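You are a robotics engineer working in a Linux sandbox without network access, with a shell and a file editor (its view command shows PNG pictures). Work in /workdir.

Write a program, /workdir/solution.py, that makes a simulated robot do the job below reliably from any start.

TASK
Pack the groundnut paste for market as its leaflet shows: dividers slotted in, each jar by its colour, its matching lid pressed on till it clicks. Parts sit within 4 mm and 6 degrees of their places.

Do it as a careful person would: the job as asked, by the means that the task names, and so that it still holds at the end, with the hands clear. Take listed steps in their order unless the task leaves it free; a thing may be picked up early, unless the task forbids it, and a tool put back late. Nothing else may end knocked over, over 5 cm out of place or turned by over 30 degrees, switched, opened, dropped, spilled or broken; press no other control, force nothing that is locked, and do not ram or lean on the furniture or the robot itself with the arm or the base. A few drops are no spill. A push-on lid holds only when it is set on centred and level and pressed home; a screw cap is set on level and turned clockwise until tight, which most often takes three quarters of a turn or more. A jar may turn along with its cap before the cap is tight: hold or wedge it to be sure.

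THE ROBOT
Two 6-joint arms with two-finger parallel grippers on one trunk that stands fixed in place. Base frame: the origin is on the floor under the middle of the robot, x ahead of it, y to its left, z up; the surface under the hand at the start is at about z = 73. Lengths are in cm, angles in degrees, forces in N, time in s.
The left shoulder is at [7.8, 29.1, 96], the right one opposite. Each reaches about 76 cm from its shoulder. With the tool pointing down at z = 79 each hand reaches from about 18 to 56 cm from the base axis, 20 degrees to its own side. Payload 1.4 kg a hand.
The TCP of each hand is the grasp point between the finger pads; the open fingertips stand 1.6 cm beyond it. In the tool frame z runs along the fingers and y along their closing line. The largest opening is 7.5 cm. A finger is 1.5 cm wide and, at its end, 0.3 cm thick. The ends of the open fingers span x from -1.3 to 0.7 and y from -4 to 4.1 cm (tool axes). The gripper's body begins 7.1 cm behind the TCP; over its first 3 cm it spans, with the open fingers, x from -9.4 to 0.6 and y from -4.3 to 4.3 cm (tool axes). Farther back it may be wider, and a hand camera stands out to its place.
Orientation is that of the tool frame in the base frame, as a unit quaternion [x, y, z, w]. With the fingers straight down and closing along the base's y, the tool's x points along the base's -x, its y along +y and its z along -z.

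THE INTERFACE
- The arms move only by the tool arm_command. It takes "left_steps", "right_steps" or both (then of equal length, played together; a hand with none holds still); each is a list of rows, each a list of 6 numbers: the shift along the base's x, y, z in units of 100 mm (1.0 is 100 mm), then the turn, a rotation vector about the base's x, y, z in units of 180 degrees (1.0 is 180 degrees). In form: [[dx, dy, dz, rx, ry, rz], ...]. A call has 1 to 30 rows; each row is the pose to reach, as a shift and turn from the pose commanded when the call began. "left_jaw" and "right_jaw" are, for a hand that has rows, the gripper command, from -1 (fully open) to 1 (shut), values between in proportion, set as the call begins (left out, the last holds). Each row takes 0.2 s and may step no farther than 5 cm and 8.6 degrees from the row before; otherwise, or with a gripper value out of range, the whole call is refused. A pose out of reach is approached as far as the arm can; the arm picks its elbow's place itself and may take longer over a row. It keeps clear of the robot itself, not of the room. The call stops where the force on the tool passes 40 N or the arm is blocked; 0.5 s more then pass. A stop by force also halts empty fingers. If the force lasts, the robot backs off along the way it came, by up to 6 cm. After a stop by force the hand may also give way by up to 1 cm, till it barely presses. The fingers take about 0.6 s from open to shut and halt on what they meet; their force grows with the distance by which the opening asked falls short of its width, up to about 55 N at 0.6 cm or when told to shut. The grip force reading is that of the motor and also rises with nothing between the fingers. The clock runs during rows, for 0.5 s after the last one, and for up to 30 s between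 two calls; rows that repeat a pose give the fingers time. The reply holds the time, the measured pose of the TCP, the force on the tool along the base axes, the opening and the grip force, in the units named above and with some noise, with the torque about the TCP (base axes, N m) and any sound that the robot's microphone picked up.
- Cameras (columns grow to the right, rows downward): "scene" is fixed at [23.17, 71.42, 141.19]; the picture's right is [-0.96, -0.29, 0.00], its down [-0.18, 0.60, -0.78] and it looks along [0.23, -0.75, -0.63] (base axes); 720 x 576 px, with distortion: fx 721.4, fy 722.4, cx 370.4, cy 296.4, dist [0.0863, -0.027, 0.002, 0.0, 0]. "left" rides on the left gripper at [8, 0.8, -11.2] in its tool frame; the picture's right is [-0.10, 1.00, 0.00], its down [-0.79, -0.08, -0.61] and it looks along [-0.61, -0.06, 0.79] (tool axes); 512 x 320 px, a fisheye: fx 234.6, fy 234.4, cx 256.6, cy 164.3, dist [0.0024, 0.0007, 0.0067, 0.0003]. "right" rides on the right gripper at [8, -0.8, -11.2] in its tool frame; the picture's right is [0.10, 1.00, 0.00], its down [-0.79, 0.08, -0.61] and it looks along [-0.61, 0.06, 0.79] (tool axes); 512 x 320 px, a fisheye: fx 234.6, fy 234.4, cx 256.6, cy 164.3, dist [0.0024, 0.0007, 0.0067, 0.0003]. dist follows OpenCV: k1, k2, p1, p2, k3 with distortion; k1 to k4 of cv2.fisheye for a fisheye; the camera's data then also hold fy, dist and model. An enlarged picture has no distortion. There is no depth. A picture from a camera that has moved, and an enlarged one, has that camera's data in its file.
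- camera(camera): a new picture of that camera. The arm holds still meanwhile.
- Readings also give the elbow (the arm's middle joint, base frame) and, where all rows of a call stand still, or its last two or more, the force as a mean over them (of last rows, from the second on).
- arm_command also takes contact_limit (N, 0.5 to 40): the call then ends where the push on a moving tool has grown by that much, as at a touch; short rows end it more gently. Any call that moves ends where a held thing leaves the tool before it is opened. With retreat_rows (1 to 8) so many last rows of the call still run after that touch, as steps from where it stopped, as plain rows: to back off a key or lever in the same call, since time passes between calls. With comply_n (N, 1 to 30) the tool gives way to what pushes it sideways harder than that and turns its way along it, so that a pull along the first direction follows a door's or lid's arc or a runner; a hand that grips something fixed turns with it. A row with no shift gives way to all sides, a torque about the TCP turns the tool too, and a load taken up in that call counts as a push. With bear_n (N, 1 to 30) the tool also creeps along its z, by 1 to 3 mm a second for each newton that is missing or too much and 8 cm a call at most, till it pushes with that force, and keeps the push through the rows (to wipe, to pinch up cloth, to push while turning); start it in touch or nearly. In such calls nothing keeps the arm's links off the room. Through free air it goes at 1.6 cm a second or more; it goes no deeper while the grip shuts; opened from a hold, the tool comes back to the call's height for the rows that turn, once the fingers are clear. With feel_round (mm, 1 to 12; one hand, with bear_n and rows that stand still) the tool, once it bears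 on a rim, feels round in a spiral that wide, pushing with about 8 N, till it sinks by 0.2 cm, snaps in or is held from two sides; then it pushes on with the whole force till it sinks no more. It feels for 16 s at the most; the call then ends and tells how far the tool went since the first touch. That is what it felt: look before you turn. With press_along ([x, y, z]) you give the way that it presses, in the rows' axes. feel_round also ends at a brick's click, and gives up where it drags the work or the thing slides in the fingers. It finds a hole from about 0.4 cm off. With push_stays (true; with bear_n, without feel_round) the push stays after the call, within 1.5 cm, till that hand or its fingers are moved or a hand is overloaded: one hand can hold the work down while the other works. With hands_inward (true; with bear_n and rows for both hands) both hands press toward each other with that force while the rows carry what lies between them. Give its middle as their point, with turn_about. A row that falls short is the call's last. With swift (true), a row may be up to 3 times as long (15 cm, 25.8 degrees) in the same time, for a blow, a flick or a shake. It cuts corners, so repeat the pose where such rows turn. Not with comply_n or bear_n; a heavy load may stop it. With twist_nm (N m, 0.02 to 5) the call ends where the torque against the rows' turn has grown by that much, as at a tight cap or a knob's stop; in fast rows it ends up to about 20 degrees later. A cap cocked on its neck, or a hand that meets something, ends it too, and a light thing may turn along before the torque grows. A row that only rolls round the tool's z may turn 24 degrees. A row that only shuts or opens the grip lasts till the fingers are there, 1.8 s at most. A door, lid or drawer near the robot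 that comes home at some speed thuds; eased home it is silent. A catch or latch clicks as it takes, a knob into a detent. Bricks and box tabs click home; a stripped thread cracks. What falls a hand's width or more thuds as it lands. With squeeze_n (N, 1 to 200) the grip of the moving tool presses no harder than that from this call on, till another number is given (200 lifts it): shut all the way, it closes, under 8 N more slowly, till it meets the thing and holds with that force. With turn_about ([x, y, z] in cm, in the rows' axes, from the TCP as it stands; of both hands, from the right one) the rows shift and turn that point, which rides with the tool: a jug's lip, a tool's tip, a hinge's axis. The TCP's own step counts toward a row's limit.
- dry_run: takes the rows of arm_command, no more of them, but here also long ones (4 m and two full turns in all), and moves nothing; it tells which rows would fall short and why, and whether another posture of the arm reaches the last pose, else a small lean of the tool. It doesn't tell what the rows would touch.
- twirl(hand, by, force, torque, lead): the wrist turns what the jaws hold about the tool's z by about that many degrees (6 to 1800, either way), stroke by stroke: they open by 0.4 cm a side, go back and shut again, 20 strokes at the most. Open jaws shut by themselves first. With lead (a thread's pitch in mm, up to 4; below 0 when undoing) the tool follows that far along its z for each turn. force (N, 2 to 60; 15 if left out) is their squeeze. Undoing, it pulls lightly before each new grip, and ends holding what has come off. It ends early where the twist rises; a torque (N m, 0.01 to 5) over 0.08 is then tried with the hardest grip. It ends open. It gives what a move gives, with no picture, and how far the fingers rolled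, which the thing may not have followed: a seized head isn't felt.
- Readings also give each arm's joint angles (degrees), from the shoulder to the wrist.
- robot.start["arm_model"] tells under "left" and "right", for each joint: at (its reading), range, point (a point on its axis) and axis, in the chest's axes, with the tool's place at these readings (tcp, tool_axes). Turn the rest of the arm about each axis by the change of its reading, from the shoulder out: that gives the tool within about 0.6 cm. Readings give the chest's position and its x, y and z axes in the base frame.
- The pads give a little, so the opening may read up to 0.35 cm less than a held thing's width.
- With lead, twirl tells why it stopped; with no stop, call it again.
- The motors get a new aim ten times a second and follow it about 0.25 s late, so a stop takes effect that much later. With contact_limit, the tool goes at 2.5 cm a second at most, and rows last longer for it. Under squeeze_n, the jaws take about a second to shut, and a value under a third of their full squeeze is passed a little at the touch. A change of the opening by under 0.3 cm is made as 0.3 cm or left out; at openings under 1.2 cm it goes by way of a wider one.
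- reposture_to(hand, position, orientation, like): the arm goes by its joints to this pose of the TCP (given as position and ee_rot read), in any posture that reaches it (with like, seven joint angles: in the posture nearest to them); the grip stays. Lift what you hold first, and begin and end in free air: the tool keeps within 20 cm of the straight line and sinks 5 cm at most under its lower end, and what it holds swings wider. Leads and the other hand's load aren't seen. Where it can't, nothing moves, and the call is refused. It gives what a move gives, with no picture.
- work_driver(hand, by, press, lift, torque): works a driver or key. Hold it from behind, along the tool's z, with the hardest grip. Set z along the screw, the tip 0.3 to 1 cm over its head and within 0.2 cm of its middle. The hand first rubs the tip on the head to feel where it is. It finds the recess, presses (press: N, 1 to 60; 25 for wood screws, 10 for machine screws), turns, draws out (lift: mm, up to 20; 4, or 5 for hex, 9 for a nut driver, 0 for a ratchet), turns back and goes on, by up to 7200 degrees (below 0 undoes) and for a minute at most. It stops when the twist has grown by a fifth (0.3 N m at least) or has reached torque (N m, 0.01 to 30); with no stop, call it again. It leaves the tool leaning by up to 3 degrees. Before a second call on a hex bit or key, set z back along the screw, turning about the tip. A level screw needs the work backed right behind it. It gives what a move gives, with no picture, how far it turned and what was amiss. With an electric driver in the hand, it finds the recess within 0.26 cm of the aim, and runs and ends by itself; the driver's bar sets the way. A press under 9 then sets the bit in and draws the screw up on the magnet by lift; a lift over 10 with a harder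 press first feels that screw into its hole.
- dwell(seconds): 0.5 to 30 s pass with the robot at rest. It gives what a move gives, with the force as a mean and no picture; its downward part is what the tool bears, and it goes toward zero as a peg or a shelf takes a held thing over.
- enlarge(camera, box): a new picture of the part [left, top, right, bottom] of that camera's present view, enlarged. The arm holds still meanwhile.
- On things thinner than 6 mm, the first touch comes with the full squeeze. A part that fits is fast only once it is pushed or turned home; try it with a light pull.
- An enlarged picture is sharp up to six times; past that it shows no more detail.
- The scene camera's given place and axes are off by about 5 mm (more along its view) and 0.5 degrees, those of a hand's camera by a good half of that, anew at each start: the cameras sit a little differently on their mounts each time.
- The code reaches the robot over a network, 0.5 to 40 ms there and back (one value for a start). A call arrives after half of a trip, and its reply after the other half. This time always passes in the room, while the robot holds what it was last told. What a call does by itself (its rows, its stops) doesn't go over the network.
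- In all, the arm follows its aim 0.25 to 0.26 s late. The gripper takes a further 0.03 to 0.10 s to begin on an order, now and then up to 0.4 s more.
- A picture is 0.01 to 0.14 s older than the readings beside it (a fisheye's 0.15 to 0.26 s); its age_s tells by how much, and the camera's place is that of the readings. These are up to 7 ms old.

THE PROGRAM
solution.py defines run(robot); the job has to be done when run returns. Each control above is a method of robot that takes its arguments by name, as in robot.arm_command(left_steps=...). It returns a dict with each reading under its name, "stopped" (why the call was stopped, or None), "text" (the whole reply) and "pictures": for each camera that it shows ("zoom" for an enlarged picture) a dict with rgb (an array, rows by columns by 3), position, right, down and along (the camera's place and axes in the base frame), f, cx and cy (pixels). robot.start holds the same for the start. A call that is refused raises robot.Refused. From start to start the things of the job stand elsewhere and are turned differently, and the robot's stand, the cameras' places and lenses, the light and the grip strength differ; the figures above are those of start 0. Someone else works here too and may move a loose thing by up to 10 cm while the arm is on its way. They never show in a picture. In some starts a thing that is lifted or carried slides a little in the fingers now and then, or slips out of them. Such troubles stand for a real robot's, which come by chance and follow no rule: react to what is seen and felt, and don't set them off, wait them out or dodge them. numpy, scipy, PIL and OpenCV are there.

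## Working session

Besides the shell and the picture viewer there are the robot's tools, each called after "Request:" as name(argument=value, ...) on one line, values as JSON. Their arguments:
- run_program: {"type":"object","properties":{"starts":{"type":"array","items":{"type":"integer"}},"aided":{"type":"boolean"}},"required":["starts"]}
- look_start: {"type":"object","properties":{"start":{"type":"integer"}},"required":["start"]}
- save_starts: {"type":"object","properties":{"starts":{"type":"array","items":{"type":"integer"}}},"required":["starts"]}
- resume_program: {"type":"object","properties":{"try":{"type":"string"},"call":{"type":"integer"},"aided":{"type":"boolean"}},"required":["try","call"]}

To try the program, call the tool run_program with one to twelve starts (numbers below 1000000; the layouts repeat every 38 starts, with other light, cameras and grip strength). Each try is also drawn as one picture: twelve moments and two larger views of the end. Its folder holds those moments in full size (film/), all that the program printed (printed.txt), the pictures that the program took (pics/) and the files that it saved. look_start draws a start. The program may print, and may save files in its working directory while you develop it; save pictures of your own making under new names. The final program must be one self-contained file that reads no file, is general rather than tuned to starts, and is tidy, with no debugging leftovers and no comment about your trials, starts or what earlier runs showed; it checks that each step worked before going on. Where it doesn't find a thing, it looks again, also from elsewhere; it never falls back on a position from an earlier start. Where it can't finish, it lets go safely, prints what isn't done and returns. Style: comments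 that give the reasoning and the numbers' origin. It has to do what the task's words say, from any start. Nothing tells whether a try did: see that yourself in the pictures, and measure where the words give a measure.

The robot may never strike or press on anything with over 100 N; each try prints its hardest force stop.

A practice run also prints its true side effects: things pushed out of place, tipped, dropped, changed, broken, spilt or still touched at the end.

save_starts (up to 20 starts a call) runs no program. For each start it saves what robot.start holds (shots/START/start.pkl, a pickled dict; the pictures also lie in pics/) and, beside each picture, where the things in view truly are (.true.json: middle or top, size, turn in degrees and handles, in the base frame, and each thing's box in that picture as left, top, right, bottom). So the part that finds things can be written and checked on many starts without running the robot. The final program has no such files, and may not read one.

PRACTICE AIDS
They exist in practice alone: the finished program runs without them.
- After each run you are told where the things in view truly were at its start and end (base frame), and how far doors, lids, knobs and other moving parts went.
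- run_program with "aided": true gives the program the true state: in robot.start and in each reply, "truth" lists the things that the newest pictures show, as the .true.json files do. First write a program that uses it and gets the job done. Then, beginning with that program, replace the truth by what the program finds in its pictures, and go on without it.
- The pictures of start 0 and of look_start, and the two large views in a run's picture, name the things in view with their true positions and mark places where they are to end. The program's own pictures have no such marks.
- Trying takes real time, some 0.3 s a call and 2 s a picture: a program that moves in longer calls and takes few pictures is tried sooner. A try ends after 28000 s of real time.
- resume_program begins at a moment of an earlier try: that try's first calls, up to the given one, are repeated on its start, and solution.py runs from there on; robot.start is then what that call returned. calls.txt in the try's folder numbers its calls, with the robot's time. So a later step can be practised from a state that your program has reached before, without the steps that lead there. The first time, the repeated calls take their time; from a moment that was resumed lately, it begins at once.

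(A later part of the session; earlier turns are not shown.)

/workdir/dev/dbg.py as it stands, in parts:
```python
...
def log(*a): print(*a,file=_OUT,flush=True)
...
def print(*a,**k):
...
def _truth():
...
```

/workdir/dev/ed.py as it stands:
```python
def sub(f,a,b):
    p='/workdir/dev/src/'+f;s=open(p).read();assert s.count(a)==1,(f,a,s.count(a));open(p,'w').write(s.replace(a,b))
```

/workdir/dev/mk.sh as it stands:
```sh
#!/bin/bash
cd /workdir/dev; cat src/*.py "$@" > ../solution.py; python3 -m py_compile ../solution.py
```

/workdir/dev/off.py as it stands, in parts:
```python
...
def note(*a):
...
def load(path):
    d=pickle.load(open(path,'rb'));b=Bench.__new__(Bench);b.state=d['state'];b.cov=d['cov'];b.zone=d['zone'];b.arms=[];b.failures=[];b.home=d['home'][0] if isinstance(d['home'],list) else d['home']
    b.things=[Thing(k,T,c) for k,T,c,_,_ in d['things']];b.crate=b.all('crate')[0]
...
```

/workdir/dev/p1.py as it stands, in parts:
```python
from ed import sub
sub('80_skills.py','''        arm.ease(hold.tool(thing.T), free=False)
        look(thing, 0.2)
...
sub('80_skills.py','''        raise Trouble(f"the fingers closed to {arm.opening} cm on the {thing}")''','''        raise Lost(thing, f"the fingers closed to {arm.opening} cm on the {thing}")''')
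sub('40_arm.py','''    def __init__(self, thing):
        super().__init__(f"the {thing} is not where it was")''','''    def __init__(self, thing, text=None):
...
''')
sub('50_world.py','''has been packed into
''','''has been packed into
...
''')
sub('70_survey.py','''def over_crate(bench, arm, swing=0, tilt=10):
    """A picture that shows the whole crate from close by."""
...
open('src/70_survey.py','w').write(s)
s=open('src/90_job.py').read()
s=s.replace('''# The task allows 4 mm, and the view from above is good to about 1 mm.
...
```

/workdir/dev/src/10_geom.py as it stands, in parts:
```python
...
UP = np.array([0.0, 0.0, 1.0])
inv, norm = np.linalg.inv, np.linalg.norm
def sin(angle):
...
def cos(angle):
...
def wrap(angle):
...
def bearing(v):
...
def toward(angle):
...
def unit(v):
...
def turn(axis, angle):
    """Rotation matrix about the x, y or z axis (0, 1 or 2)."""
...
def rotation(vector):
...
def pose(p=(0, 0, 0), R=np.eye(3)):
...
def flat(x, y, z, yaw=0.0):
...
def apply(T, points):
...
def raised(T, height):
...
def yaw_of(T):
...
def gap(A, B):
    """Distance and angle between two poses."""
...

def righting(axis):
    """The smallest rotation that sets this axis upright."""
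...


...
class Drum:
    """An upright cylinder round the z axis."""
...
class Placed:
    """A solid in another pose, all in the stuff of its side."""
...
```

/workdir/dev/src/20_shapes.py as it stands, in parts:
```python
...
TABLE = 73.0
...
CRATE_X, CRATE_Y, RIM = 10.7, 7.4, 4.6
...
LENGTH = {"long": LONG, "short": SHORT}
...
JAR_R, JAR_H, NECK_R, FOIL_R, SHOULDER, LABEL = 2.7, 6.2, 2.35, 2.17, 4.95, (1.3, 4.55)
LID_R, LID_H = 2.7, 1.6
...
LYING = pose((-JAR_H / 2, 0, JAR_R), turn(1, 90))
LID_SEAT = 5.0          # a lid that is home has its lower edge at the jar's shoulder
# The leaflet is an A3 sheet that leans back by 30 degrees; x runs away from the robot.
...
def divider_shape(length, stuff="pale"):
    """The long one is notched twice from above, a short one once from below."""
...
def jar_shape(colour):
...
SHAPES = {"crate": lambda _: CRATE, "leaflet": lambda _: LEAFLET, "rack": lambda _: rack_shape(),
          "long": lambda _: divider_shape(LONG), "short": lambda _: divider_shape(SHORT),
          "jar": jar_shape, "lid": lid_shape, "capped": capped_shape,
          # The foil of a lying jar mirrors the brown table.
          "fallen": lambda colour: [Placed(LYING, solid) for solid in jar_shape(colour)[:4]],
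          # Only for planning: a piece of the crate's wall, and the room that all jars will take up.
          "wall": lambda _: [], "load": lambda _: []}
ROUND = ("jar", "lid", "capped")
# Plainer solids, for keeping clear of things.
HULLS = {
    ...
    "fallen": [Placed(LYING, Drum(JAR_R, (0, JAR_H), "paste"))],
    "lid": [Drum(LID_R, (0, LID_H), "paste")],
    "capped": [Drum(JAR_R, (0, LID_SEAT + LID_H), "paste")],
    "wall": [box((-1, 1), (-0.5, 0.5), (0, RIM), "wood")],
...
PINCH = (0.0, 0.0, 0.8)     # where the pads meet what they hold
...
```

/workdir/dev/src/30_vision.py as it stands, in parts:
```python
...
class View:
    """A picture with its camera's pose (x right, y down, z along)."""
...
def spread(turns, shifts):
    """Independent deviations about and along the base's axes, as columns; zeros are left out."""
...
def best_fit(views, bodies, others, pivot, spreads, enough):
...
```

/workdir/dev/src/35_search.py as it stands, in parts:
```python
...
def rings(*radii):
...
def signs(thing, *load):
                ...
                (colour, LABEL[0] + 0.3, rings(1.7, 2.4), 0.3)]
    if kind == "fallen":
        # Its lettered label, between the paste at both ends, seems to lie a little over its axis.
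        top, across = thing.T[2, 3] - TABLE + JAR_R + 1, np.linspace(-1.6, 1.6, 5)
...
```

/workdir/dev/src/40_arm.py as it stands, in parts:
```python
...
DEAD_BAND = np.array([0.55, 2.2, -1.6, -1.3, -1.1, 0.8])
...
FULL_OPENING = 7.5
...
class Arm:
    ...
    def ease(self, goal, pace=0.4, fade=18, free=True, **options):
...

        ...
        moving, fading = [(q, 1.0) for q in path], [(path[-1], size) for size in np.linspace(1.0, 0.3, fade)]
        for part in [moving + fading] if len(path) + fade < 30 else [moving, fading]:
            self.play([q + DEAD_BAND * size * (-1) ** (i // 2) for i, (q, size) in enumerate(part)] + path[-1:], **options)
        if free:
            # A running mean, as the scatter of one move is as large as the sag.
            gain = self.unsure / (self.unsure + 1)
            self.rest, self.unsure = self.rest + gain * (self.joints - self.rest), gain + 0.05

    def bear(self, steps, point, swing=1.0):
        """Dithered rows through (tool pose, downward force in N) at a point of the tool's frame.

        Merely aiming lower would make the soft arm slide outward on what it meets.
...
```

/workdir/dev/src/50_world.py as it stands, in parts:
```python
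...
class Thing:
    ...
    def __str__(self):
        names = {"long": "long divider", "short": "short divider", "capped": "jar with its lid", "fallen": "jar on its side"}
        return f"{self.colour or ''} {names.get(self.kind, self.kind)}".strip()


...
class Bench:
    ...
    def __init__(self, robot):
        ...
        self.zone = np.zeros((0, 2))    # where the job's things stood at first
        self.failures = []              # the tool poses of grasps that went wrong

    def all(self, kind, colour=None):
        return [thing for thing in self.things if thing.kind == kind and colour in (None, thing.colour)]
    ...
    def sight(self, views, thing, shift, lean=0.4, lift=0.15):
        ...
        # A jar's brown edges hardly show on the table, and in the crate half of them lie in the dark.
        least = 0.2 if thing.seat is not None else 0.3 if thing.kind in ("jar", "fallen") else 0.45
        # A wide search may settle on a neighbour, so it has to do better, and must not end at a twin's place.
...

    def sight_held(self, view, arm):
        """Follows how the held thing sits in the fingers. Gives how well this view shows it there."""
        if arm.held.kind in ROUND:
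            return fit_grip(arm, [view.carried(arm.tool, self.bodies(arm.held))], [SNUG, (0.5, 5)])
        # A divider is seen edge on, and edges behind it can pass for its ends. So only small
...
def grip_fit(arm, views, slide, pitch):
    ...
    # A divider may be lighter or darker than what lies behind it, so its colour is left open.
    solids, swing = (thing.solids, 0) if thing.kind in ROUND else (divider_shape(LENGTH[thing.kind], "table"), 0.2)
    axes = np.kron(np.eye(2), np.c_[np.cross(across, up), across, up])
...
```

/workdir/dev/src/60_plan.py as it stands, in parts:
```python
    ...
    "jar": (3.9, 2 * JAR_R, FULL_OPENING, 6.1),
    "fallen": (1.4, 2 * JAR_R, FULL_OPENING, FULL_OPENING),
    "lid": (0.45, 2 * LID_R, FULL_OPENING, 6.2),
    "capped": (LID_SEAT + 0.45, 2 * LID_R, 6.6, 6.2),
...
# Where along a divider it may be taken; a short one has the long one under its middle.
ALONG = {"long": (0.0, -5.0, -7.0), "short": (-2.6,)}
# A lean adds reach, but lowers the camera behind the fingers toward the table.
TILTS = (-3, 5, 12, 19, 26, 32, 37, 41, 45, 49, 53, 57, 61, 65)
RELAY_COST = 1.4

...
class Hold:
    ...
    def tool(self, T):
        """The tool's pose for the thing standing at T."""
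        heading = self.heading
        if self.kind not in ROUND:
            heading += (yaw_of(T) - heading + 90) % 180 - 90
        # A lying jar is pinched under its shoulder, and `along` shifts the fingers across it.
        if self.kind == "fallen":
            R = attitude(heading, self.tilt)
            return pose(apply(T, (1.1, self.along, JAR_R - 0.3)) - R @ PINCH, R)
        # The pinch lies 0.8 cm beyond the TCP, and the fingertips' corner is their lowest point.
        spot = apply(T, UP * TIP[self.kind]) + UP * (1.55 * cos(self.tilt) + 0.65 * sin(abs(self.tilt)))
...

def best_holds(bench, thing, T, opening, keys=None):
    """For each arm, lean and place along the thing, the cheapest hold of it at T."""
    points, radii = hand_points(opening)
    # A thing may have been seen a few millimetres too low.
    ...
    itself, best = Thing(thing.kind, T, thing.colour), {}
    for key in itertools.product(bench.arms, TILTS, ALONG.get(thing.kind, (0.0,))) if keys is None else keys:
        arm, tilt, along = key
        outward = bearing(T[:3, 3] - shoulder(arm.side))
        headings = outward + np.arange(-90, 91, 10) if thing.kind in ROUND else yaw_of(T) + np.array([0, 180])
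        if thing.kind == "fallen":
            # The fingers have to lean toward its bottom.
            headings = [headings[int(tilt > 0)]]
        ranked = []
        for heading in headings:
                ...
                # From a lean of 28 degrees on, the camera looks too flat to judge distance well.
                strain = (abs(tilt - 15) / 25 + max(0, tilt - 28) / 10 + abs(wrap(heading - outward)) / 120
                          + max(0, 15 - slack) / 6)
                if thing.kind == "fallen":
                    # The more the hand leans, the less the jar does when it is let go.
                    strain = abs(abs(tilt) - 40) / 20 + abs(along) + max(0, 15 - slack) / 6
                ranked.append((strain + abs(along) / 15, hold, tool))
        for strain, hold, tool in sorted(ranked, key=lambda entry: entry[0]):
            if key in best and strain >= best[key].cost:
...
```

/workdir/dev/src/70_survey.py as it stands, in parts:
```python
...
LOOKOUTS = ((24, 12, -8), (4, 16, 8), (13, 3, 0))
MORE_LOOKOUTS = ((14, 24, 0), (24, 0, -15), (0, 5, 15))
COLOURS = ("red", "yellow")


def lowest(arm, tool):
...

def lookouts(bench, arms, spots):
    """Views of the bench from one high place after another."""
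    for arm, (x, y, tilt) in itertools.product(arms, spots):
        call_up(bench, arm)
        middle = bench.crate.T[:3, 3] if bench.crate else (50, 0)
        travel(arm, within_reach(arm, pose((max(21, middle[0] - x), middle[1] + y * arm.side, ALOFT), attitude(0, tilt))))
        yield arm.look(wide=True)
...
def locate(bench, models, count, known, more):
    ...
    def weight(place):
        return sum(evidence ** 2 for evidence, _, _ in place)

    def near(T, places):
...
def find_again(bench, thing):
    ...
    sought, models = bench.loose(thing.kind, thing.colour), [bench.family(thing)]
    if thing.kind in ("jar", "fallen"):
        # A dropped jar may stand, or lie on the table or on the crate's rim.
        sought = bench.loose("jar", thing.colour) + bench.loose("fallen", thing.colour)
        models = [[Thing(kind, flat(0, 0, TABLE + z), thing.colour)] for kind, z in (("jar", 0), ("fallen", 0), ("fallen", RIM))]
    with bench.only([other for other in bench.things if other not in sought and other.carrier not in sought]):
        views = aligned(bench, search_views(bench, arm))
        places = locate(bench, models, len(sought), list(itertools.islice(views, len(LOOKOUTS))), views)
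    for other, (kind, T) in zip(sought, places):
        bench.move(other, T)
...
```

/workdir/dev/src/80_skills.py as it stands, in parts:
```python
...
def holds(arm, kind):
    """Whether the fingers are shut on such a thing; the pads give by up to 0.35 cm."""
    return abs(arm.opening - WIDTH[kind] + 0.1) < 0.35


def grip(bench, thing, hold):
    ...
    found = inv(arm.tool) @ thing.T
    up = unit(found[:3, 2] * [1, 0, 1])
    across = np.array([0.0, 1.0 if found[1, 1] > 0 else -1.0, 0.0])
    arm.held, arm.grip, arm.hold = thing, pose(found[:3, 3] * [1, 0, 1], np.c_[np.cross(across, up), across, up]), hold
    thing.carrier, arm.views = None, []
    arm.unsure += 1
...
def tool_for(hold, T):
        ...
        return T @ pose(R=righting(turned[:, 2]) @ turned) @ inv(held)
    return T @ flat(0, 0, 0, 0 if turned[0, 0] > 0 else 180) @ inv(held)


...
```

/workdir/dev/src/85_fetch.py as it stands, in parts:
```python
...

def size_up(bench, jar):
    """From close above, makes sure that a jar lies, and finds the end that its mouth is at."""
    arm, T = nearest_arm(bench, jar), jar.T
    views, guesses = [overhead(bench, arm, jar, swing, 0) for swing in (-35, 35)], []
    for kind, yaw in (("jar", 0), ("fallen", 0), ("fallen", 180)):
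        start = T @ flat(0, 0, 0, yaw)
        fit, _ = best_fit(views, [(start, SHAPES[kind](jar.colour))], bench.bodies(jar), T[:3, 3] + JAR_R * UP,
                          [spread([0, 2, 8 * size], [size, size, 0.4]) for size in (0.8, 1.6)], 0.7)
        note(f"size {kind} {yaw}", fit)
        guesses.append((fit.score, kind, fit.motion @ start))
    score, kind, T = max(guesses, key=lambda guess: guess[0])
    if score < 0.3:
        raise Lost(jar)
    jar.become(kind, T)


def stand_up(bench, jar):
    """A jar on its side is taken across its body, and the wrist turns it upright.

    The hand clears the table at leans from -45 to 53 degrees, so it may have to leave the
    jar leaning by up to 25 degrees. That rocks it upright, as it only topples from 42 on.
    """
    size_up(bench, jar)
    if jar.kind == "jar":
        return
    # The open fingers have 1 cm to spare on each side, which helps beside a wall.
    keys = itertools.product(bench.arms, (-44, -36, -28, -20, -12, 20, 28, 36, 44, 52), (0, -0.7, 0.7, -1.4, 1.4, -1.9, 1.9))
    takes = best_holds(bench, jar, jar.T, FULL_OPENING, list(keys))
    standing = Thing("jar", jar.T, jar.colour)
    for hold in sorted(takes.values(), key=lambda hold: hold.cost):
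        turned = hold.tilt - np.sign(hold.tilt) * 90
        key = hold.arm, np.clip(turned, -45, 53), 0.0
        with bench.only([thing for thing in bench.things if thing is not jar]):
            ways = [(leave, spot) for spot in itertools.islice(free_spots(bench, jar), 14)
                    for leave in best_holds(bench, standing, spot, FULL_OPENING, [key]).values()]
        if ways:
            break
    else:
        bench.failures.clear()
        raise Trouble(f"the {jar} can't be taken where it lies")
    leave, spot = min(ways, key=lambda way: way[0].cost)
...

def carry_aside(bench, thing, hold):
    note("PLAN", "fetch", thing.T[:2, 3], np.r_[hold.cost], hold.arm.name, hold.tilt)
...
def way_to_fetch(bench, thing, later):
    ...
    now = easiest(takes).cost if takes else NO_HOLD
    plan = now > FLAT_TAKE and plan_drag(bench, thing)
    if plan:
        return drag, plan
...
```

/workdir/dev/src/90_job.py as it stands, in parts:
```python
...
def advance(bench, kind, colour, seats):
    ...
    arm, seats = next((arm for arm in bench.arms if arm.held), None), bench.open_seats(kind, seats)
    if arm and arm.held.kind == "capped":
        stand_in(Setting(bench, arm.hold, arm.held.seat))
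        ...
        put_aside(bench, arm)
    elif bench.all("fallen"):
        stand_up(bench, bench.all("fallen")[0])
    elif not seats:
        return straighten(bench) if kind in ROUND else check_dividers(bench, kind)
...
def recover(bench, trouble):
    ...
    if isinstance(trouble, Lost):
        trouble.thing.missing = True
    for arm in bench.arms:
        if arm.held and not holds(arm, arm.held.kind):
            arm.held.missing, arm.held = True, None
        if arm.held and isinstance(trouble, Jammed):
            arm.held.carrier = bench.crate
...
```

View /workdir/dev/v/a.png

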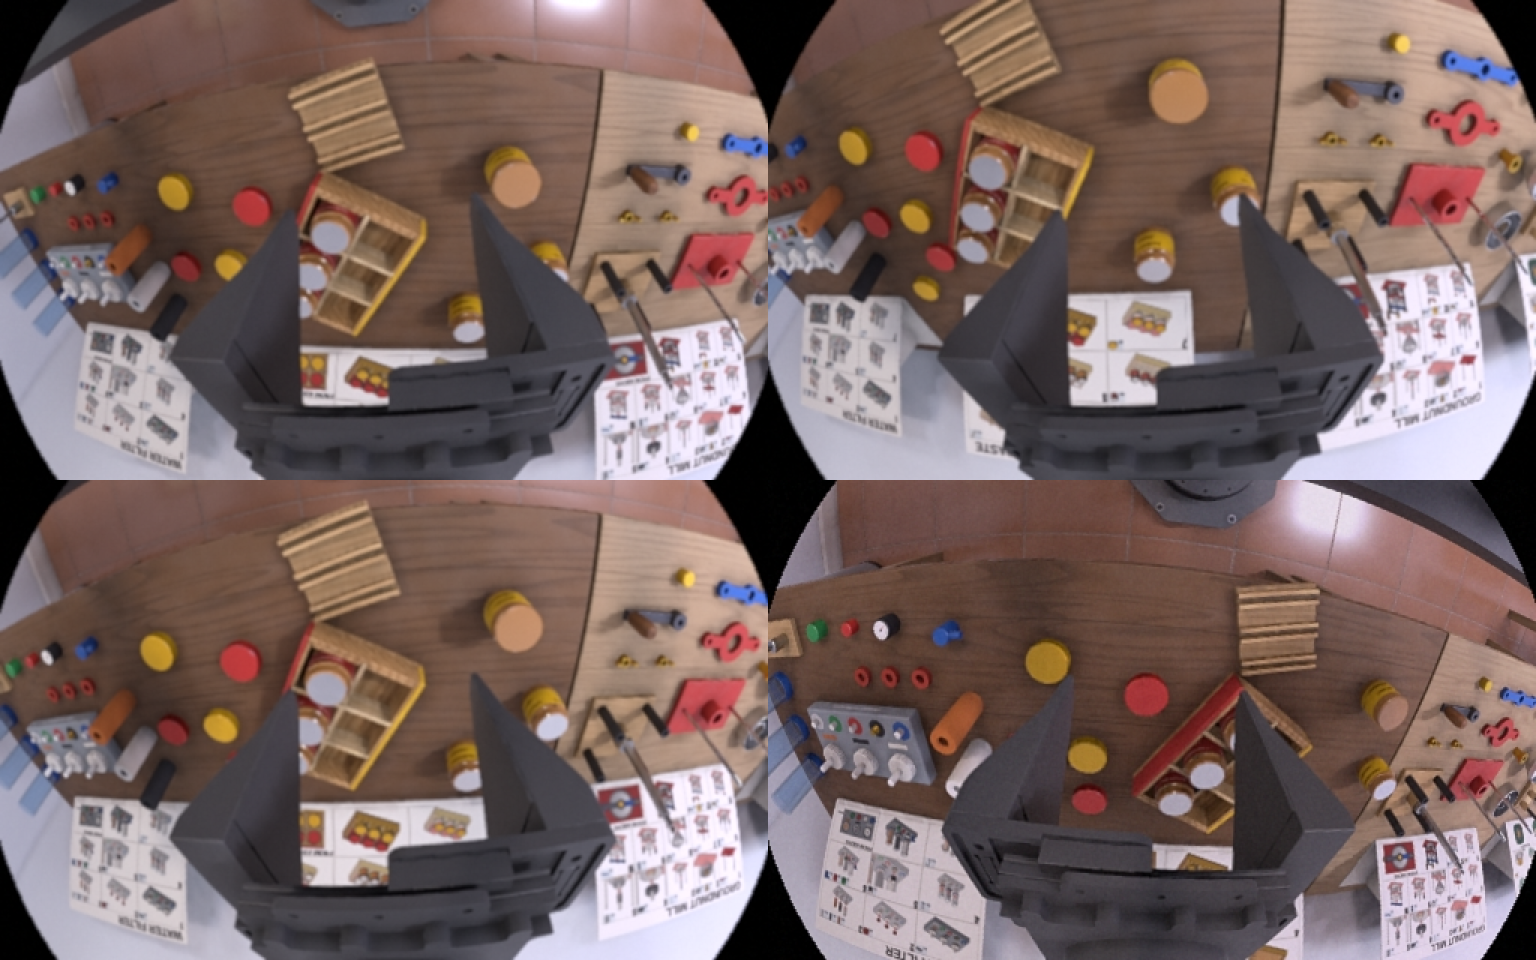

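```bash
cd /workdir/dev && cat > t_ed.py <<'EOF'
from ed import sub
# shapes
sub('20_shapes.py','''LID_SEAT = 5.0 ''','''ON_ITS_HEAD = pose((0, 0, JAR_H), turn(1, 180))
LID_SEAT = 5.0 ''')
sub('20_shapes.py','''          # Only for planning''','''          "inverted": lambda colour: [Placed(ON_ITS_HEAD, solid) for solid in jar_shape(colour)[:4]],
          # Only for planning''')
sub('20_shapes.py','''ROUND = ("jar", "lid", "capped")
''','''ROUND = ("jar", "lid", "capped", "inverted")
UPSET = ("fallen", "inverted")
''')
sub('20_shapes.py','''    "lid": [Drum(LID_R, (0, LID_H), "paste")],
''','''    "inverted": [Drum(JAR_R, (0, JAR_H), "paste")],
    "lid": [Drum(LID_R, (0, LID_H), "paste")],
''')
# search
sub('35_search.py','''    if kind == "fallen":
''','''    if kind == "inverted":
        return [("pale", JAR_H, rings(0.7, 1.4, 2.1), 1.0), ("not pale", JAR_H, rings(3.4), 0.7),
                (colour, JAR_H - LABEL[1] + 0.3, rings(1.7, 2.4), 0.3)]
    if kind == "fallen":
''')
# arm
sub('40_arm.py','''        for part in [moving + fading] if len(path) + fade < 30 else [moving, fading]:
            self.play([q + DEAD_BAND * size * (-1) ** (i // 2) for i, (q, size) in enumerate(part)] + path[-1:], **options)
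        if free:
''','''        try:
            for part in [moving + fading] if len(path) + fade < 30 else [moving, fading]:
                self.play([q + DEAD_BAND * size * (-1) ** (i // 2) for i, (q, size) in enumerate(part)] + path[-1:], **options)
        except Stopped:
            if self.reply["stopped"]:
                raise
            # Right beside its own body the robot shuns the swing and short rows, while a long one leads away.
            return self.play(path[-1:] * 3, **options)
        if free:
''')
# world
sub('50_world.py','''"capped": "jar with its lid", "fallen": "jar on its side"}''','''"capped": "jar with its lid",
                 "fallen": "jar on its side", "inverted": "jar on its head"}''')
sub('50_world.py','''        self.failures = []              # the tool poses of grasps that went wrong
''','''        self.failures = []              # the tool poses of grasps that went wrong
        self.blanks = []                # the places at which a thing was looked for in vain
''')
sub('50_world.py','''0.3 if thing.kind in ("jar", "fallen") else 0.45''','''0.3 if thing.kind in ("jar", *UPSET) else 0.45''')
sub('50_world.py','''        if arm.held.kind in ROUND:
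            return fit_grip''','''        if arm.held.kind not in LENGTH:
            return fit_grip''')
sub('50_world.py','''(thing.solids, 0) if thing.kind in ROUND else (divider_shape(LENGTH[thing.kind], "table"), 0.2)''',
 '''(divider_shape(LENGTH[thing.kind], "table"), 0.2) if thing.kind in LENGTH else (thing.solids, 0)''')
# plan
sub('60_plan.py','''    "fallen": (1.4, 2 * JAR_R, FULL_OPENING, FULL_OPENING),
''','''    "inverted": (3.9, 2 * JAR_R, FULL_OPENING, FULL_OPENING),
    "fallen": (1.4, 2 * JAR_R, FULL_OPENING, FULL_OPENING),
''')
sub('60_plan.py','''ALONG = {"long": (0.0, -5.0, -7.0), "short": (-2.6,)}
# A lean adds reach, but lowers the camera behind the fingers toward the table.
TILTS = (-3, 5, 12, 19, 26, 32, 37, 41, 45, 49, 53, 57, 61, 65)
''','''# For a fallen jar this is how far to one side: beside a wall, a finger may roll it into the middle.
ALONG = {"long": (0.0, -5.0, -7.0), "short": (-2.6,), "fallen": (0.0, -0.7, 0.7, -1.4, 1.4, -1.9, 1.9)}
# A lean adds reach, but lowers the camera behind the fingers toward the table. Leaning back keeps it off the slab.
TILTS = (-22, -12, -3, 5, 12, 19, 26, 32, 37, 41, 45, 49, 53, 57, 61, 65)
# To turn a jar by a right angle, the hand has to lean far one way and then the other.
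TURNING_TILTS = (-44, -36, -28, -20, -12, 20, 28, 36, 44, 52)
''')
sub('60_plan.py','''        heading = self.heading
        if self.kind not in ROUND:
            heading += (yaw_of(T) - heading + 90) % 180 - 90
        # A lying jar is pinched under its shoulder, and `along` shifts the fingers across it.
        if self.kind == "fallen":
            R = attitude(heading, self.tilt)
            return pose(apply(T, (1.1, self.along, JAR_R - 0.3)) - R @ PINCH, R)
''','''        heading = self.heading
        if self.kind not in ROUND:
            heading += (yaw_of(T) - heading + 45) % 90 - 45
        # A lying jar is pinched on the hand's side of its middle, where the hand will be above it once it stands.
        if self.kind == "fallen":
            R, back = attitude(heading, self.tilt), 1.1 * np.sign(self.tilt) * abs(cos(heading - yaw_of(T)))
            return pose(apply(T, UP * (JAR_R - 0.3)) + turn(2, heading) @ (-back, self.along, 0) - R @ PINCH, R)
''')
sub('60_plan.py','''

def best_holds(''','''
    def rights(self, T):
        """Whether it can stand a fallen jar on its bottom, for which the fingers have to lean toward that end."""
        return cos(self.heading - yaw_of(T)) * np.sign(self.tilt) < -0.7


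def best_holds(''')
sub('60_plan.py','''    for key in itertools.product(bench.arms, TILTS, ALONG.get(thing.kind, (0.0,))) if keys is None else keys:
''','''    tilts = TURNING_TILTS if thing.kind in UPSET else TILTS
    for key in itertools.product(bench.arms, tilts, ALONG.get(thing.kind, (0.0,))) if keys is None else keys:
''')
sub('60_plan.py','''        headings = outward + np.arange(-90, 91, 10) if thing.kind in ROUND else yaw_of(T) + np.array([0, 180])
        if thing.kind == "fallen":
            # The fingers have to lean toward its bottom.
            headings = [headings[int(tilt > 0)]]
''','''        # A fallen jar is short enough to be taken by its ends, too.
        headings = (outward + np.arange(-90, 91, 10) if thing.kind in ROUND
                    else yaw_of(T) + np.arange(0, 360, 90 if thing.kind == "fallen" and not along else 180))
''')
sub('60_plan.py','''                strain = (abs(tilt - 15) / 25 + max(0, tilt - 28) / 10 + abs(wrap(heading - outward)) / 120
                          + max(0, 15 - slack) / 6)
                if thing.kind == "fallen":
                    # The more the hand leans, the less the jar does when it is let go.
                    strain = abs(abs(tilt) - 40) / 20 + abs(along) + max(0, 15 - slack) / 6
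                ranked.append((strain + abs(along) / 15, hold, tool))
''','''                strain = abs(tilt - 15) / 25 + max(0, tilt - 28) / 10 + abs(along) / 15
                if thing.kind in UPSET:
                    # The more the hand leans, the less the jar does when it is let go.
                    strain = abs(abs(tilt) - 40) / 20 + abs(along) + 3 * (thing.kind == "fallen" and not hold.rights(T))
                ranked.append((strain + abs(wrap(heading - outward)) / 120 + max(0, 15 - slack) / 6, hold, tool))
''')
# survey
sub('70_survey.py','''MORE_LOOKOUTS = ((14, 24, 0), (24, 0, -15), (0, 5, 15))
''','''MORE_LOOKOUTS = ((14, 24, 0), (24, 0, -15), (0, 5, 15))
# The same from where a lost thing was last seen.
NEAR_LOOKOUTS = ((8, 0, 0), (0, 9, 12), (0, -9, 12))
''')
sub('70_survey.py','''def lookouts(bench, arms, spots):
    """Views of the bench from one high place after another."""
    for arm, (x, y, tilt) in itertools.product(arms, spots):
        call_up(bench, arm)
        middle = bench.crate.T[:3, 3] if bench.crate else (50, 0)
''','''def lookouts(bench, arms, spots, thing=None):
    """Views of the bench from one high place after another, round the crate or another thing."""
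    for arm, (x, y, tilt) in itertools.product(arms, spots):
        call_up(bench, arm)
        middle = (thing or bench.crate).T[:3, 3] if bench.crate else (50, 0)
''')
sub('70_survey.py','''        return sum(evidence ** 2 for evidence, _, _ in place)
''','''        # Chance likenesses rarely show twice; each place begins with an empty entry.
        lone, blanks = len(place) == 2 and bool(models[0][0].colour), sum(gap(T, place[0][2])[0] < 4 for T in bench.blanks)
        return sum(evidence ** 2 for evidence, _, _ in place) * 0.45 ** (lone + blanks)
''')
sub('70_survey.py','''    if thing.kind in ("jar", "fallen"):
        # A dropped jar may stand, or lie on the table or on the crate's rim.
        sought = bench.loose("jar", thing.colour) + bench.loose("fallen", thing.colour)
        models = [[Thing(kind, flat(0, 0, TABLE + z), thing.colour)] for kind, z in (("jar", 0), ("fallen", 0), ("fallen", RIM))]
    with bench.only([other for other in bench.things if other not in sought and other.carrier not in sought]):
        views = aligned(bench, search_views(bench, arm))
        places = locate(bench, models, len(sought), list(itertools.islice(views, len(LOOKOUTS))), views)
''','''    if thing.kind in ("jar", *UPSET):
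        # A dropped jar may stand on either end, or lie on the table or on the crate's rim.
        sought = [jar for kind in ("jar", *UPSET) for jar in bench.loose(kind, thing.colour)]
        models = [[Thing(kind, flat(0, 0, TABLE + z), thing.colour)]
                  for kind, z in (("jar", 0), ("inverted", 0), ("fallen", 0), ("fallen", RIM))]
    with bench.only([other for other in bench.things if other not in sought and other.carrier not in sought]):
        views = aligned(bench, itertools.chain(lookouts(bench, [arm], NEAR_LOOKOUTS, thing), search_views(bench, arm)))
        places = locate(bench, models, len(sought), list(itertools.islice(views, len(NEAR_LOOKOUTS))), views)
''')
# skills
sub('80_skills.py','''    return abs(arm.opening - WIDTH[kind] + 0.1) < 0.35
''','''    return any(abs(arm.opening - width + 0.1) < 0.35 for width in [WIDTH[kind]] + [JAR_H] * (kind == "fallen"))
''')
sub('80_skills.py','''    up = unit(found[:3, 2] * [1, 0, 1])
    across = np.array([0.0, 1.0 if found[1, 1] > 0 else -1.0, 0.0])
    arm.held, arm.grip, arm.hold = thing, pose(found[:3, 3] * [1, 0, 1], np.c_[np.cross(across, up), across, up]), hold
''','''    up, across = unit(found[:3, 2] * [1, 0, 1]), np.array([0.0, 1.0, 0.0])
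    square = np.c_[np.cross(across, up), across, up]
    arm.held, arm.hold = thing, hold
    arm.grip = pose(found[:3, 3] * [1, 0, 1], square @ quarter_turns(square.T @ found[:3, :3]))
''')
sub('80_skills.py','''    return T @ flat(0, 0, 0, 0 if turned[0, 0] > 0 else 180) @ inv(held)
''','''    return T @ pose(R=quarter_turns(turned)) @ inv(held)
''')
sub('10_geom.py','''def righting(axis):''','''def quarter_turns(R):
    """The nearest rotation by whole right angles about z."""
    return turn(2, 90 * round(bearing(R[:, 0]) / 90))


def righting(axis):''')
# fetch
s=open('src/85_fetch.py').read()
a=s.index('def size_up(');b=s.index('def carry_aside(')
s=s[:a]+'''def size_up(bench, jar):
    """From close above, makes sure how a jar has come to rest, and at which end its mouth is."""
    arm, T = nearest_arm(bench, jar), jar.T
    views, guesses = [overhead(bench, arm, jar, swing) for swing in (-35, 35)], []
    for kind, yaw in (("jar", 0), ("inverted", 0), ("fallen", 0), ("fallen", 180)):
        start = T @ flat(0, 0, 0, yaw)
        fit, _ = best_fit(views, [(start, SHAPES[kind](jar.colour))], bench.bodies(jar), T[:3, 3] + JAR_R * UP,
                          [spread([0, 2, 8 * size], [size, size, 0.4]) for size in (0.8, 1.6)], 0.7)
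        note(f"size {kind} {yaw}", fit)
        guesses.append((fit.score * min(1, fit.count / 50), kind, fit.motion @ start))
    score, kind, T = max(guesses, key=lambda guess: guess[0])
    if score < 0.3:
        raise Lost(jar)
    jar.become(kind, T)


def turn_over(bench, arm):
    """Sets the held jar down turned by a right angle: from its head to its side, or from its side to its bottom.

    The hand clears the table at leans from -45 to 53 degrees, so it may have to leave the jar
    leaning by up to 25 degrees. It then rocks into place, as it only topples from 42 on.
    """
    jar, turned = arm.held, arm.hold.tilt - np.sign(arm.hold.tilt) * 90
    after, key = Thing("jar" if jar.kind == "fallen" else "fallen", jar.T, jar.colour), (arm, np.clip(turned, -45, 53), 0.0)
    with bench.only([thing for thing in bench.things if thing is not jar]):
        ways = [(hold, spot) for spot in itertools.islice(free_spots(bench, jar), 14)
                for hold in best_holds(bench, after, spot, FULL_OPENING, [key]).values()]
    if not ways:
        return put_aside(bench, arm)
    arm.hold, spot = min(ways, key=lambda way: way[0].cost)
    grips = [arm.grip @ LYING] if jar.kind == "fallen" else [
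        arm.grip @ ON_ITS_HEAD @ flat(0, 0, 0, yaw) @ inv(LYING) for yaw in (0, 90, 180, 270)]
    arm.grip = max(grips, key=lambda grip: attitude(0, turned)[2] @ grip[:3, 2])
    jar.become(after.kind, arm.tool @ arm.grip)
    lean = arm.hold.tilt - turned
    note("turn over", jar, np.r_[arm.hold.heading, arm.hold.tilt, lean], spot[:2, 3])
    set_down(bench, arm.hold, raised(spot, JAR_R * sin(abs(lean))) @ pose(R=rotation(lean * toward(arm.hold.heading - 90))))


def set_right(bench, jar):
    """Does the next thing that an upset jar needs. One that can't be turned where it lies is first brought nearer."""
    size_up(bench, jar)
    if jar.kind == "jar":
        return
    takes = best_holds(bench, jar, jar.T, FULL_OPENING)
    if not takes:
        raise Lost(jar, f"the {jar} can't be taken where it lies")
    hold = easiest(takes)
    arm = hold.arm
    note("PLAN", "stand up " + jar.kind, jar.T[:3, 3], np.r_[yaw_of(jar.T), hold.heading, hold.along, hold.cost], hold.arm.name, hold.tilt)
    grip(bench, jar, hold)
    arm.ease(raised(arm.tool, 3), fade=8)
    (turn_over if jar.kind == "inverted" or arm.hold.rights(jar.T) else put_aside)(bench, arm)


'''+s[b:]
open('src/85_fetch.py','w').write(s)
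sub('85_fetch.py','''    plan = now > FLAT_TAKE and plan_drag(bench, thing)
''','''    # A dragged jar may topple, so any hold at all is better for it.
    plan = (now > FLAT_TAKE if thing.kind == "lid" else not takes) and plan_drag(bench, thing)
''')
sub('90_job.py','''    elif bench.all("fallen"):
        stand_up(bench, bench.all("fallen")[0])
''','''    elif upset:
        set_right(bench, upset[0])
''')
sub('90_job.py','''    if arm and arm.held.kind == "capped":''','''    upset = [thing for thing in bench.things if thing.kind in UPSET]
    if arm and arm.held.kind == "capped":''')
sub('90_job.py','''        trouble.thing.missing = True
''','''        trouble.thing.missing = True
        bench.blanks.append(trouble.thing.T)
''')
sub('90_job.py','''            arm.held.missing, arm.held = True, None
''','''            arm.held.T, arm.held.missing, arm.held = arm.tool @ arm.grip, True, None
''')
EOF
python3 t_ed.py && sed -i 's/b.arms=\[\];b.failures=\[\];/b.arms=[];b.failures=[];b.blanks=[];/' off.py && cat > t_q.py <<'EOF'
from off import *
lib.note=lambda *a:None
b=load('/workdir/runs/049_start87/s472.pkl')
t=min(b.all('lid'),key=lambda t:t.T[0,3]);H=best_holds(b,t,t.T,7.5)
pts,rad=hand_points(7.5)
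for h in sorted(H.values(),key=lambda h:h.cost)[:6]: print(h.arm.name,h.tilt,round(h.heading),round(h.cost,1),round(berth(apply(h.tool(t.T),pts),rad),1),blind(h.arm,h.tool(t.T),t.T))
b=load('/workdir/runs/049_start89/s231.pkl')
t=min(b.all('jar'),key=lambda t:t.T[1,3]);H=best_holds(b,t,t.T,7.5);print(t.T[:3,3])
for h in sorted(H.values(),key=lambda h:h.cost)[:6]: print(h.arm.name,h.tilt,round(h.heading),round(h.cost,1))
# inverted jar in 91
b=load('/workdir/runs/049_start91/s579.pkl');b.things=[t for t in b.things if not(t.colour=='yellow' and t.kind!='lid')]
V=[]
for n in ('649_left','652_left','655_left','659_right','662_right','665_right'):
    f=f'/workdir/runs/049_start91/pics/{n}.json';a=b.arms['right' in f];v=View(dict(json.load(open(f)),rgb=cv2.imread(f[:-4]+'png')[:,:,::-1]));v.joints=inverse(a.side,v.T@inv(a.given_mount));a.held=None;a.place(v);V.append(v)
for o in aligned(b,V):
    print([(k,z,[(round(e,2),T[:2,3].round()) for e,T in sightings(b,o,[Thing(k,flat(0,0,TABLE+z),'yellow')])]) for k,z in (("jar", 0), ("inverted", 0), ("fallen", 0), ("fallen", RIM))])
EOF
python3 t_q.py | sed 's/np.float..//g;s/array//g'
```

```text
right -22 31 1.7 2.2 False
left -22 -13 1.9 2.2 False
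right -12 41 1.9 1.3 False
left -12 -33 2.0 1.4 False
left -3 -43 3.7 0.2 False
right -3 41 3.7 0.2 False
[70.69  7.8  73.4 ]
[('jar', 0, [((0.83), ([63., 16.])), ((0.3), ([54., 27.]))]), ('inverted', 0, [((0.59), ([40., 20.]))]), ('fallen', 0, []), ('fallen', 4.6, [((0.19), ([ 50., -13.]))])]
[('jar', 0, [((0.98), ([63., 16.])), ((0.8), ([54., 27.]))]), ('inverted', 0, [((0.25), ([40., 20.]))]), ('fallen', 0, []), ('fallen', 4.6, [])]
[('jar', 0, [((0.8), ([54., 27.])), ((0.67), ([63., 16.]))]), ('inverted', 0, [((0.81), ([40., 20.])), ((0.26), ([53., 26.]))]), ('fallen', 0, []), ('fallen', 4.6, [])]
[('jar', 0, [((0.98), ([54., 27.]))]), ('inverted', 0, [((0.54), ([40., 20.])), ((0.34), ([54., 27.]))]), ('fallen', 0, []), ('fallen', 4.6, [])]
[('jar', 0, [((0.96), ([63., 16.])), ((0.95), ([54., 27.]))]), ('inverted', 0, [((0.49), ([54., 26.])), ((0.37), ([40., 20.]))]), ('fallen', 0, []), ('fallen', 4.6, [])]
[('jar', 0, [((0.99), ([54., 27.]))]), ('inverted', 0, [((0.43), ([40., 20.])), ((0.24), ([53., 25.]))]), ('fallen', 0, []), ('fallen', 4.6, [((0.78), ([ 70., -15.]))])]
```

```bash
cd /workdir/dev && cat > t_ed.py <<'EOF'
from ed import sub
sub('35_search.py','''        return [("pale", JAR_H, rings(0.7, 1.4, 2.1), 1.0), ("not pale", JAR_H, rings(3.4), 0.7),
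                (colour,''','''        return [("pale", JAR_H, rings(0.7, 1.4, 2.1), 1.0), ("not pale", JAR_H, rings(3.4), 0.7),
                ("not grey", JAR_H, rings(0.7, 1.4), 1.0), (colour,''')
EOF
python3 t_ed.py; ls *.py | tr '\n' ' '; cat res.sh; cat > drop2.py <<'EOF'

# ---- drop harness (development only)
del STEPS[4:]
_rng=np.random.default_rng(int(time.time()*1000)%100000);_DROPS=[0];_travel=travel;_armed=[False]
_take=take
def take(bench,thing,hold):
    _take(bench,thing,hold);_armed[0]=thing.kind=='jar' and _DROPS[0]<7 and _rng.random()<0.6
def travel(arm,goal,**o):
    if not(_armed[0] and arm.held): return _travel(arm,goal,**o)
    _armed[0]=False;_DROPS[0]+=1
    P=[];g=arm.glide;arm.glide=lambda poses,**k:P.extend(poses);_travel(arm,goal);del arm.glide
    path=arm.rows(P,2.5);k=min(int(_rng.integers(3,8)),len(path)-2);mode=_rng.choice([0,0,1,1])
    if mode:
        T=forward(arm.side,path[k]+arm.offsets);a=_rng.uniform(25,75);ax=toward(_rng.uniform(0,360))
        for s in (1,.8,.6,.4,.2,0):
            G=raised(twist(np.r_[ax*a*s,0,0,0],T[:3,3]),2*s)
            if arm.slack(G)>3 and lowest(arm,G)>CRUISE-1: break
        arm.play(path[:k]);arm.glide([G]);rest=[arm.rest]*6
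    else: arm.play(path[:k]);rest=path[k:]+path[-1:]*3;s=a=0
    log('TROUBLE DROP',_DROPS[0],arm.held,arm.tool[:3,3].round(),'lean',round(a*s))
    try: arm.play(rest,opening=6.3)
    except Stopped: pass
    arm.jaws(7.5,rows=8)
    raise Stopped('dropped')
_find=find_again
def find_again(b,t):
    try:_find(b,t)
    finally:
        C=inv(b.crate.T)
        log('TROUBLE found',[f'{x.kind[0]}{x.T[:3,3].round()}' for x in b.things if x.colour==t.colour and x.kind!='lid' and x.seat is None],'true',[(q['centre'][0],q['centre'][1],q['centre'][2],q['tilt']) for q in _truth() if 'paste jar' in q['name'] and (q['tilt']>5 or min(abs(q['centre'][2]-z) for z in(76.1,76.9))>.15)])
EOF
sed -i 's/\[:170\]/[:200]/' sm.py; ./mk.sh dbg.py drop2.py; python3 -c "import ast;ast.parse(open('/workdir/solution.py').read())"
```

```text
ab.py c1.py c2.py c3.py cal1.py cal2.py cal3.py cam0.py d1.py dbg.py dbg_old.py drift.py dry.py e0.py e1.py e10.py e11.py e12.py e13.py e2.py e20.py e21.py e22.py e23.py e24.py e25.py e3.py e4.py e5.py e6.py e7.py e8.py e9.py ed.py ex_base.py ex_kin.py fg1.py fs.py geo1.py geo2.py ins.py jl.py jumps.py k1.py kin0.py kin1.py lg.py lib.py off.py old_skills.py ov.py p.py p1.py r2.py r3.py r4.py r5.py r6.py r7.py r8.py reach.py reach2.py rk.py sc.py sh.py sm.py sv0.py sv1.py sv2.py sv3.py sv3b.py sv4.py sv5.py t1.py t2.py t3.py t4.py t5.py t6.py t7.py t8.py t_22.py t_37.py t_al.py t_cr.py t_dr.py t_ed.py t_f.py t_g.py t_hd.py t_in.py t_lf.py t_q.py t_sc.py top.py top2.py util.py x_ab.py x_e.py x_e2.py x_f.py x_res.py #!/bin/bash
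# res.sh run_start call [nsteps]: build a solution that resumes from a snapshot
cat > /workdir/dev/x_res.py <<F
def _r(robot):
    b=unsnap(robot,'/workdir/runs/$1/s$2.pkl')
    for l in [t for t in b.all('lid') if t.seat is not None]:
        j=min(b.all('jar'),key=lambda j:gap(j.seat,l.seat)[0]);c=Thing('capped',j.T,j.colour,b.crate);c.seat=j.seat
        b.things=[t for t in b.things if t not in(l,j)]+[c]
    for t in b.packed():
        if t.kind not in ROUND: t.T=b.crate.T@t.seat
    try:
        for st in [st for st in STEPS if b.open_seats(st[0],st[2]) and b.loose(st[0],st[1])][:${3:-9}]: pack(b,*st)
    except Trouble as t: print('Not finished',t)
    for a in b.arms: park(a)
run=guarded(_r)
F
/workdir/dev/mk.sh dbg.py x_res.py
```

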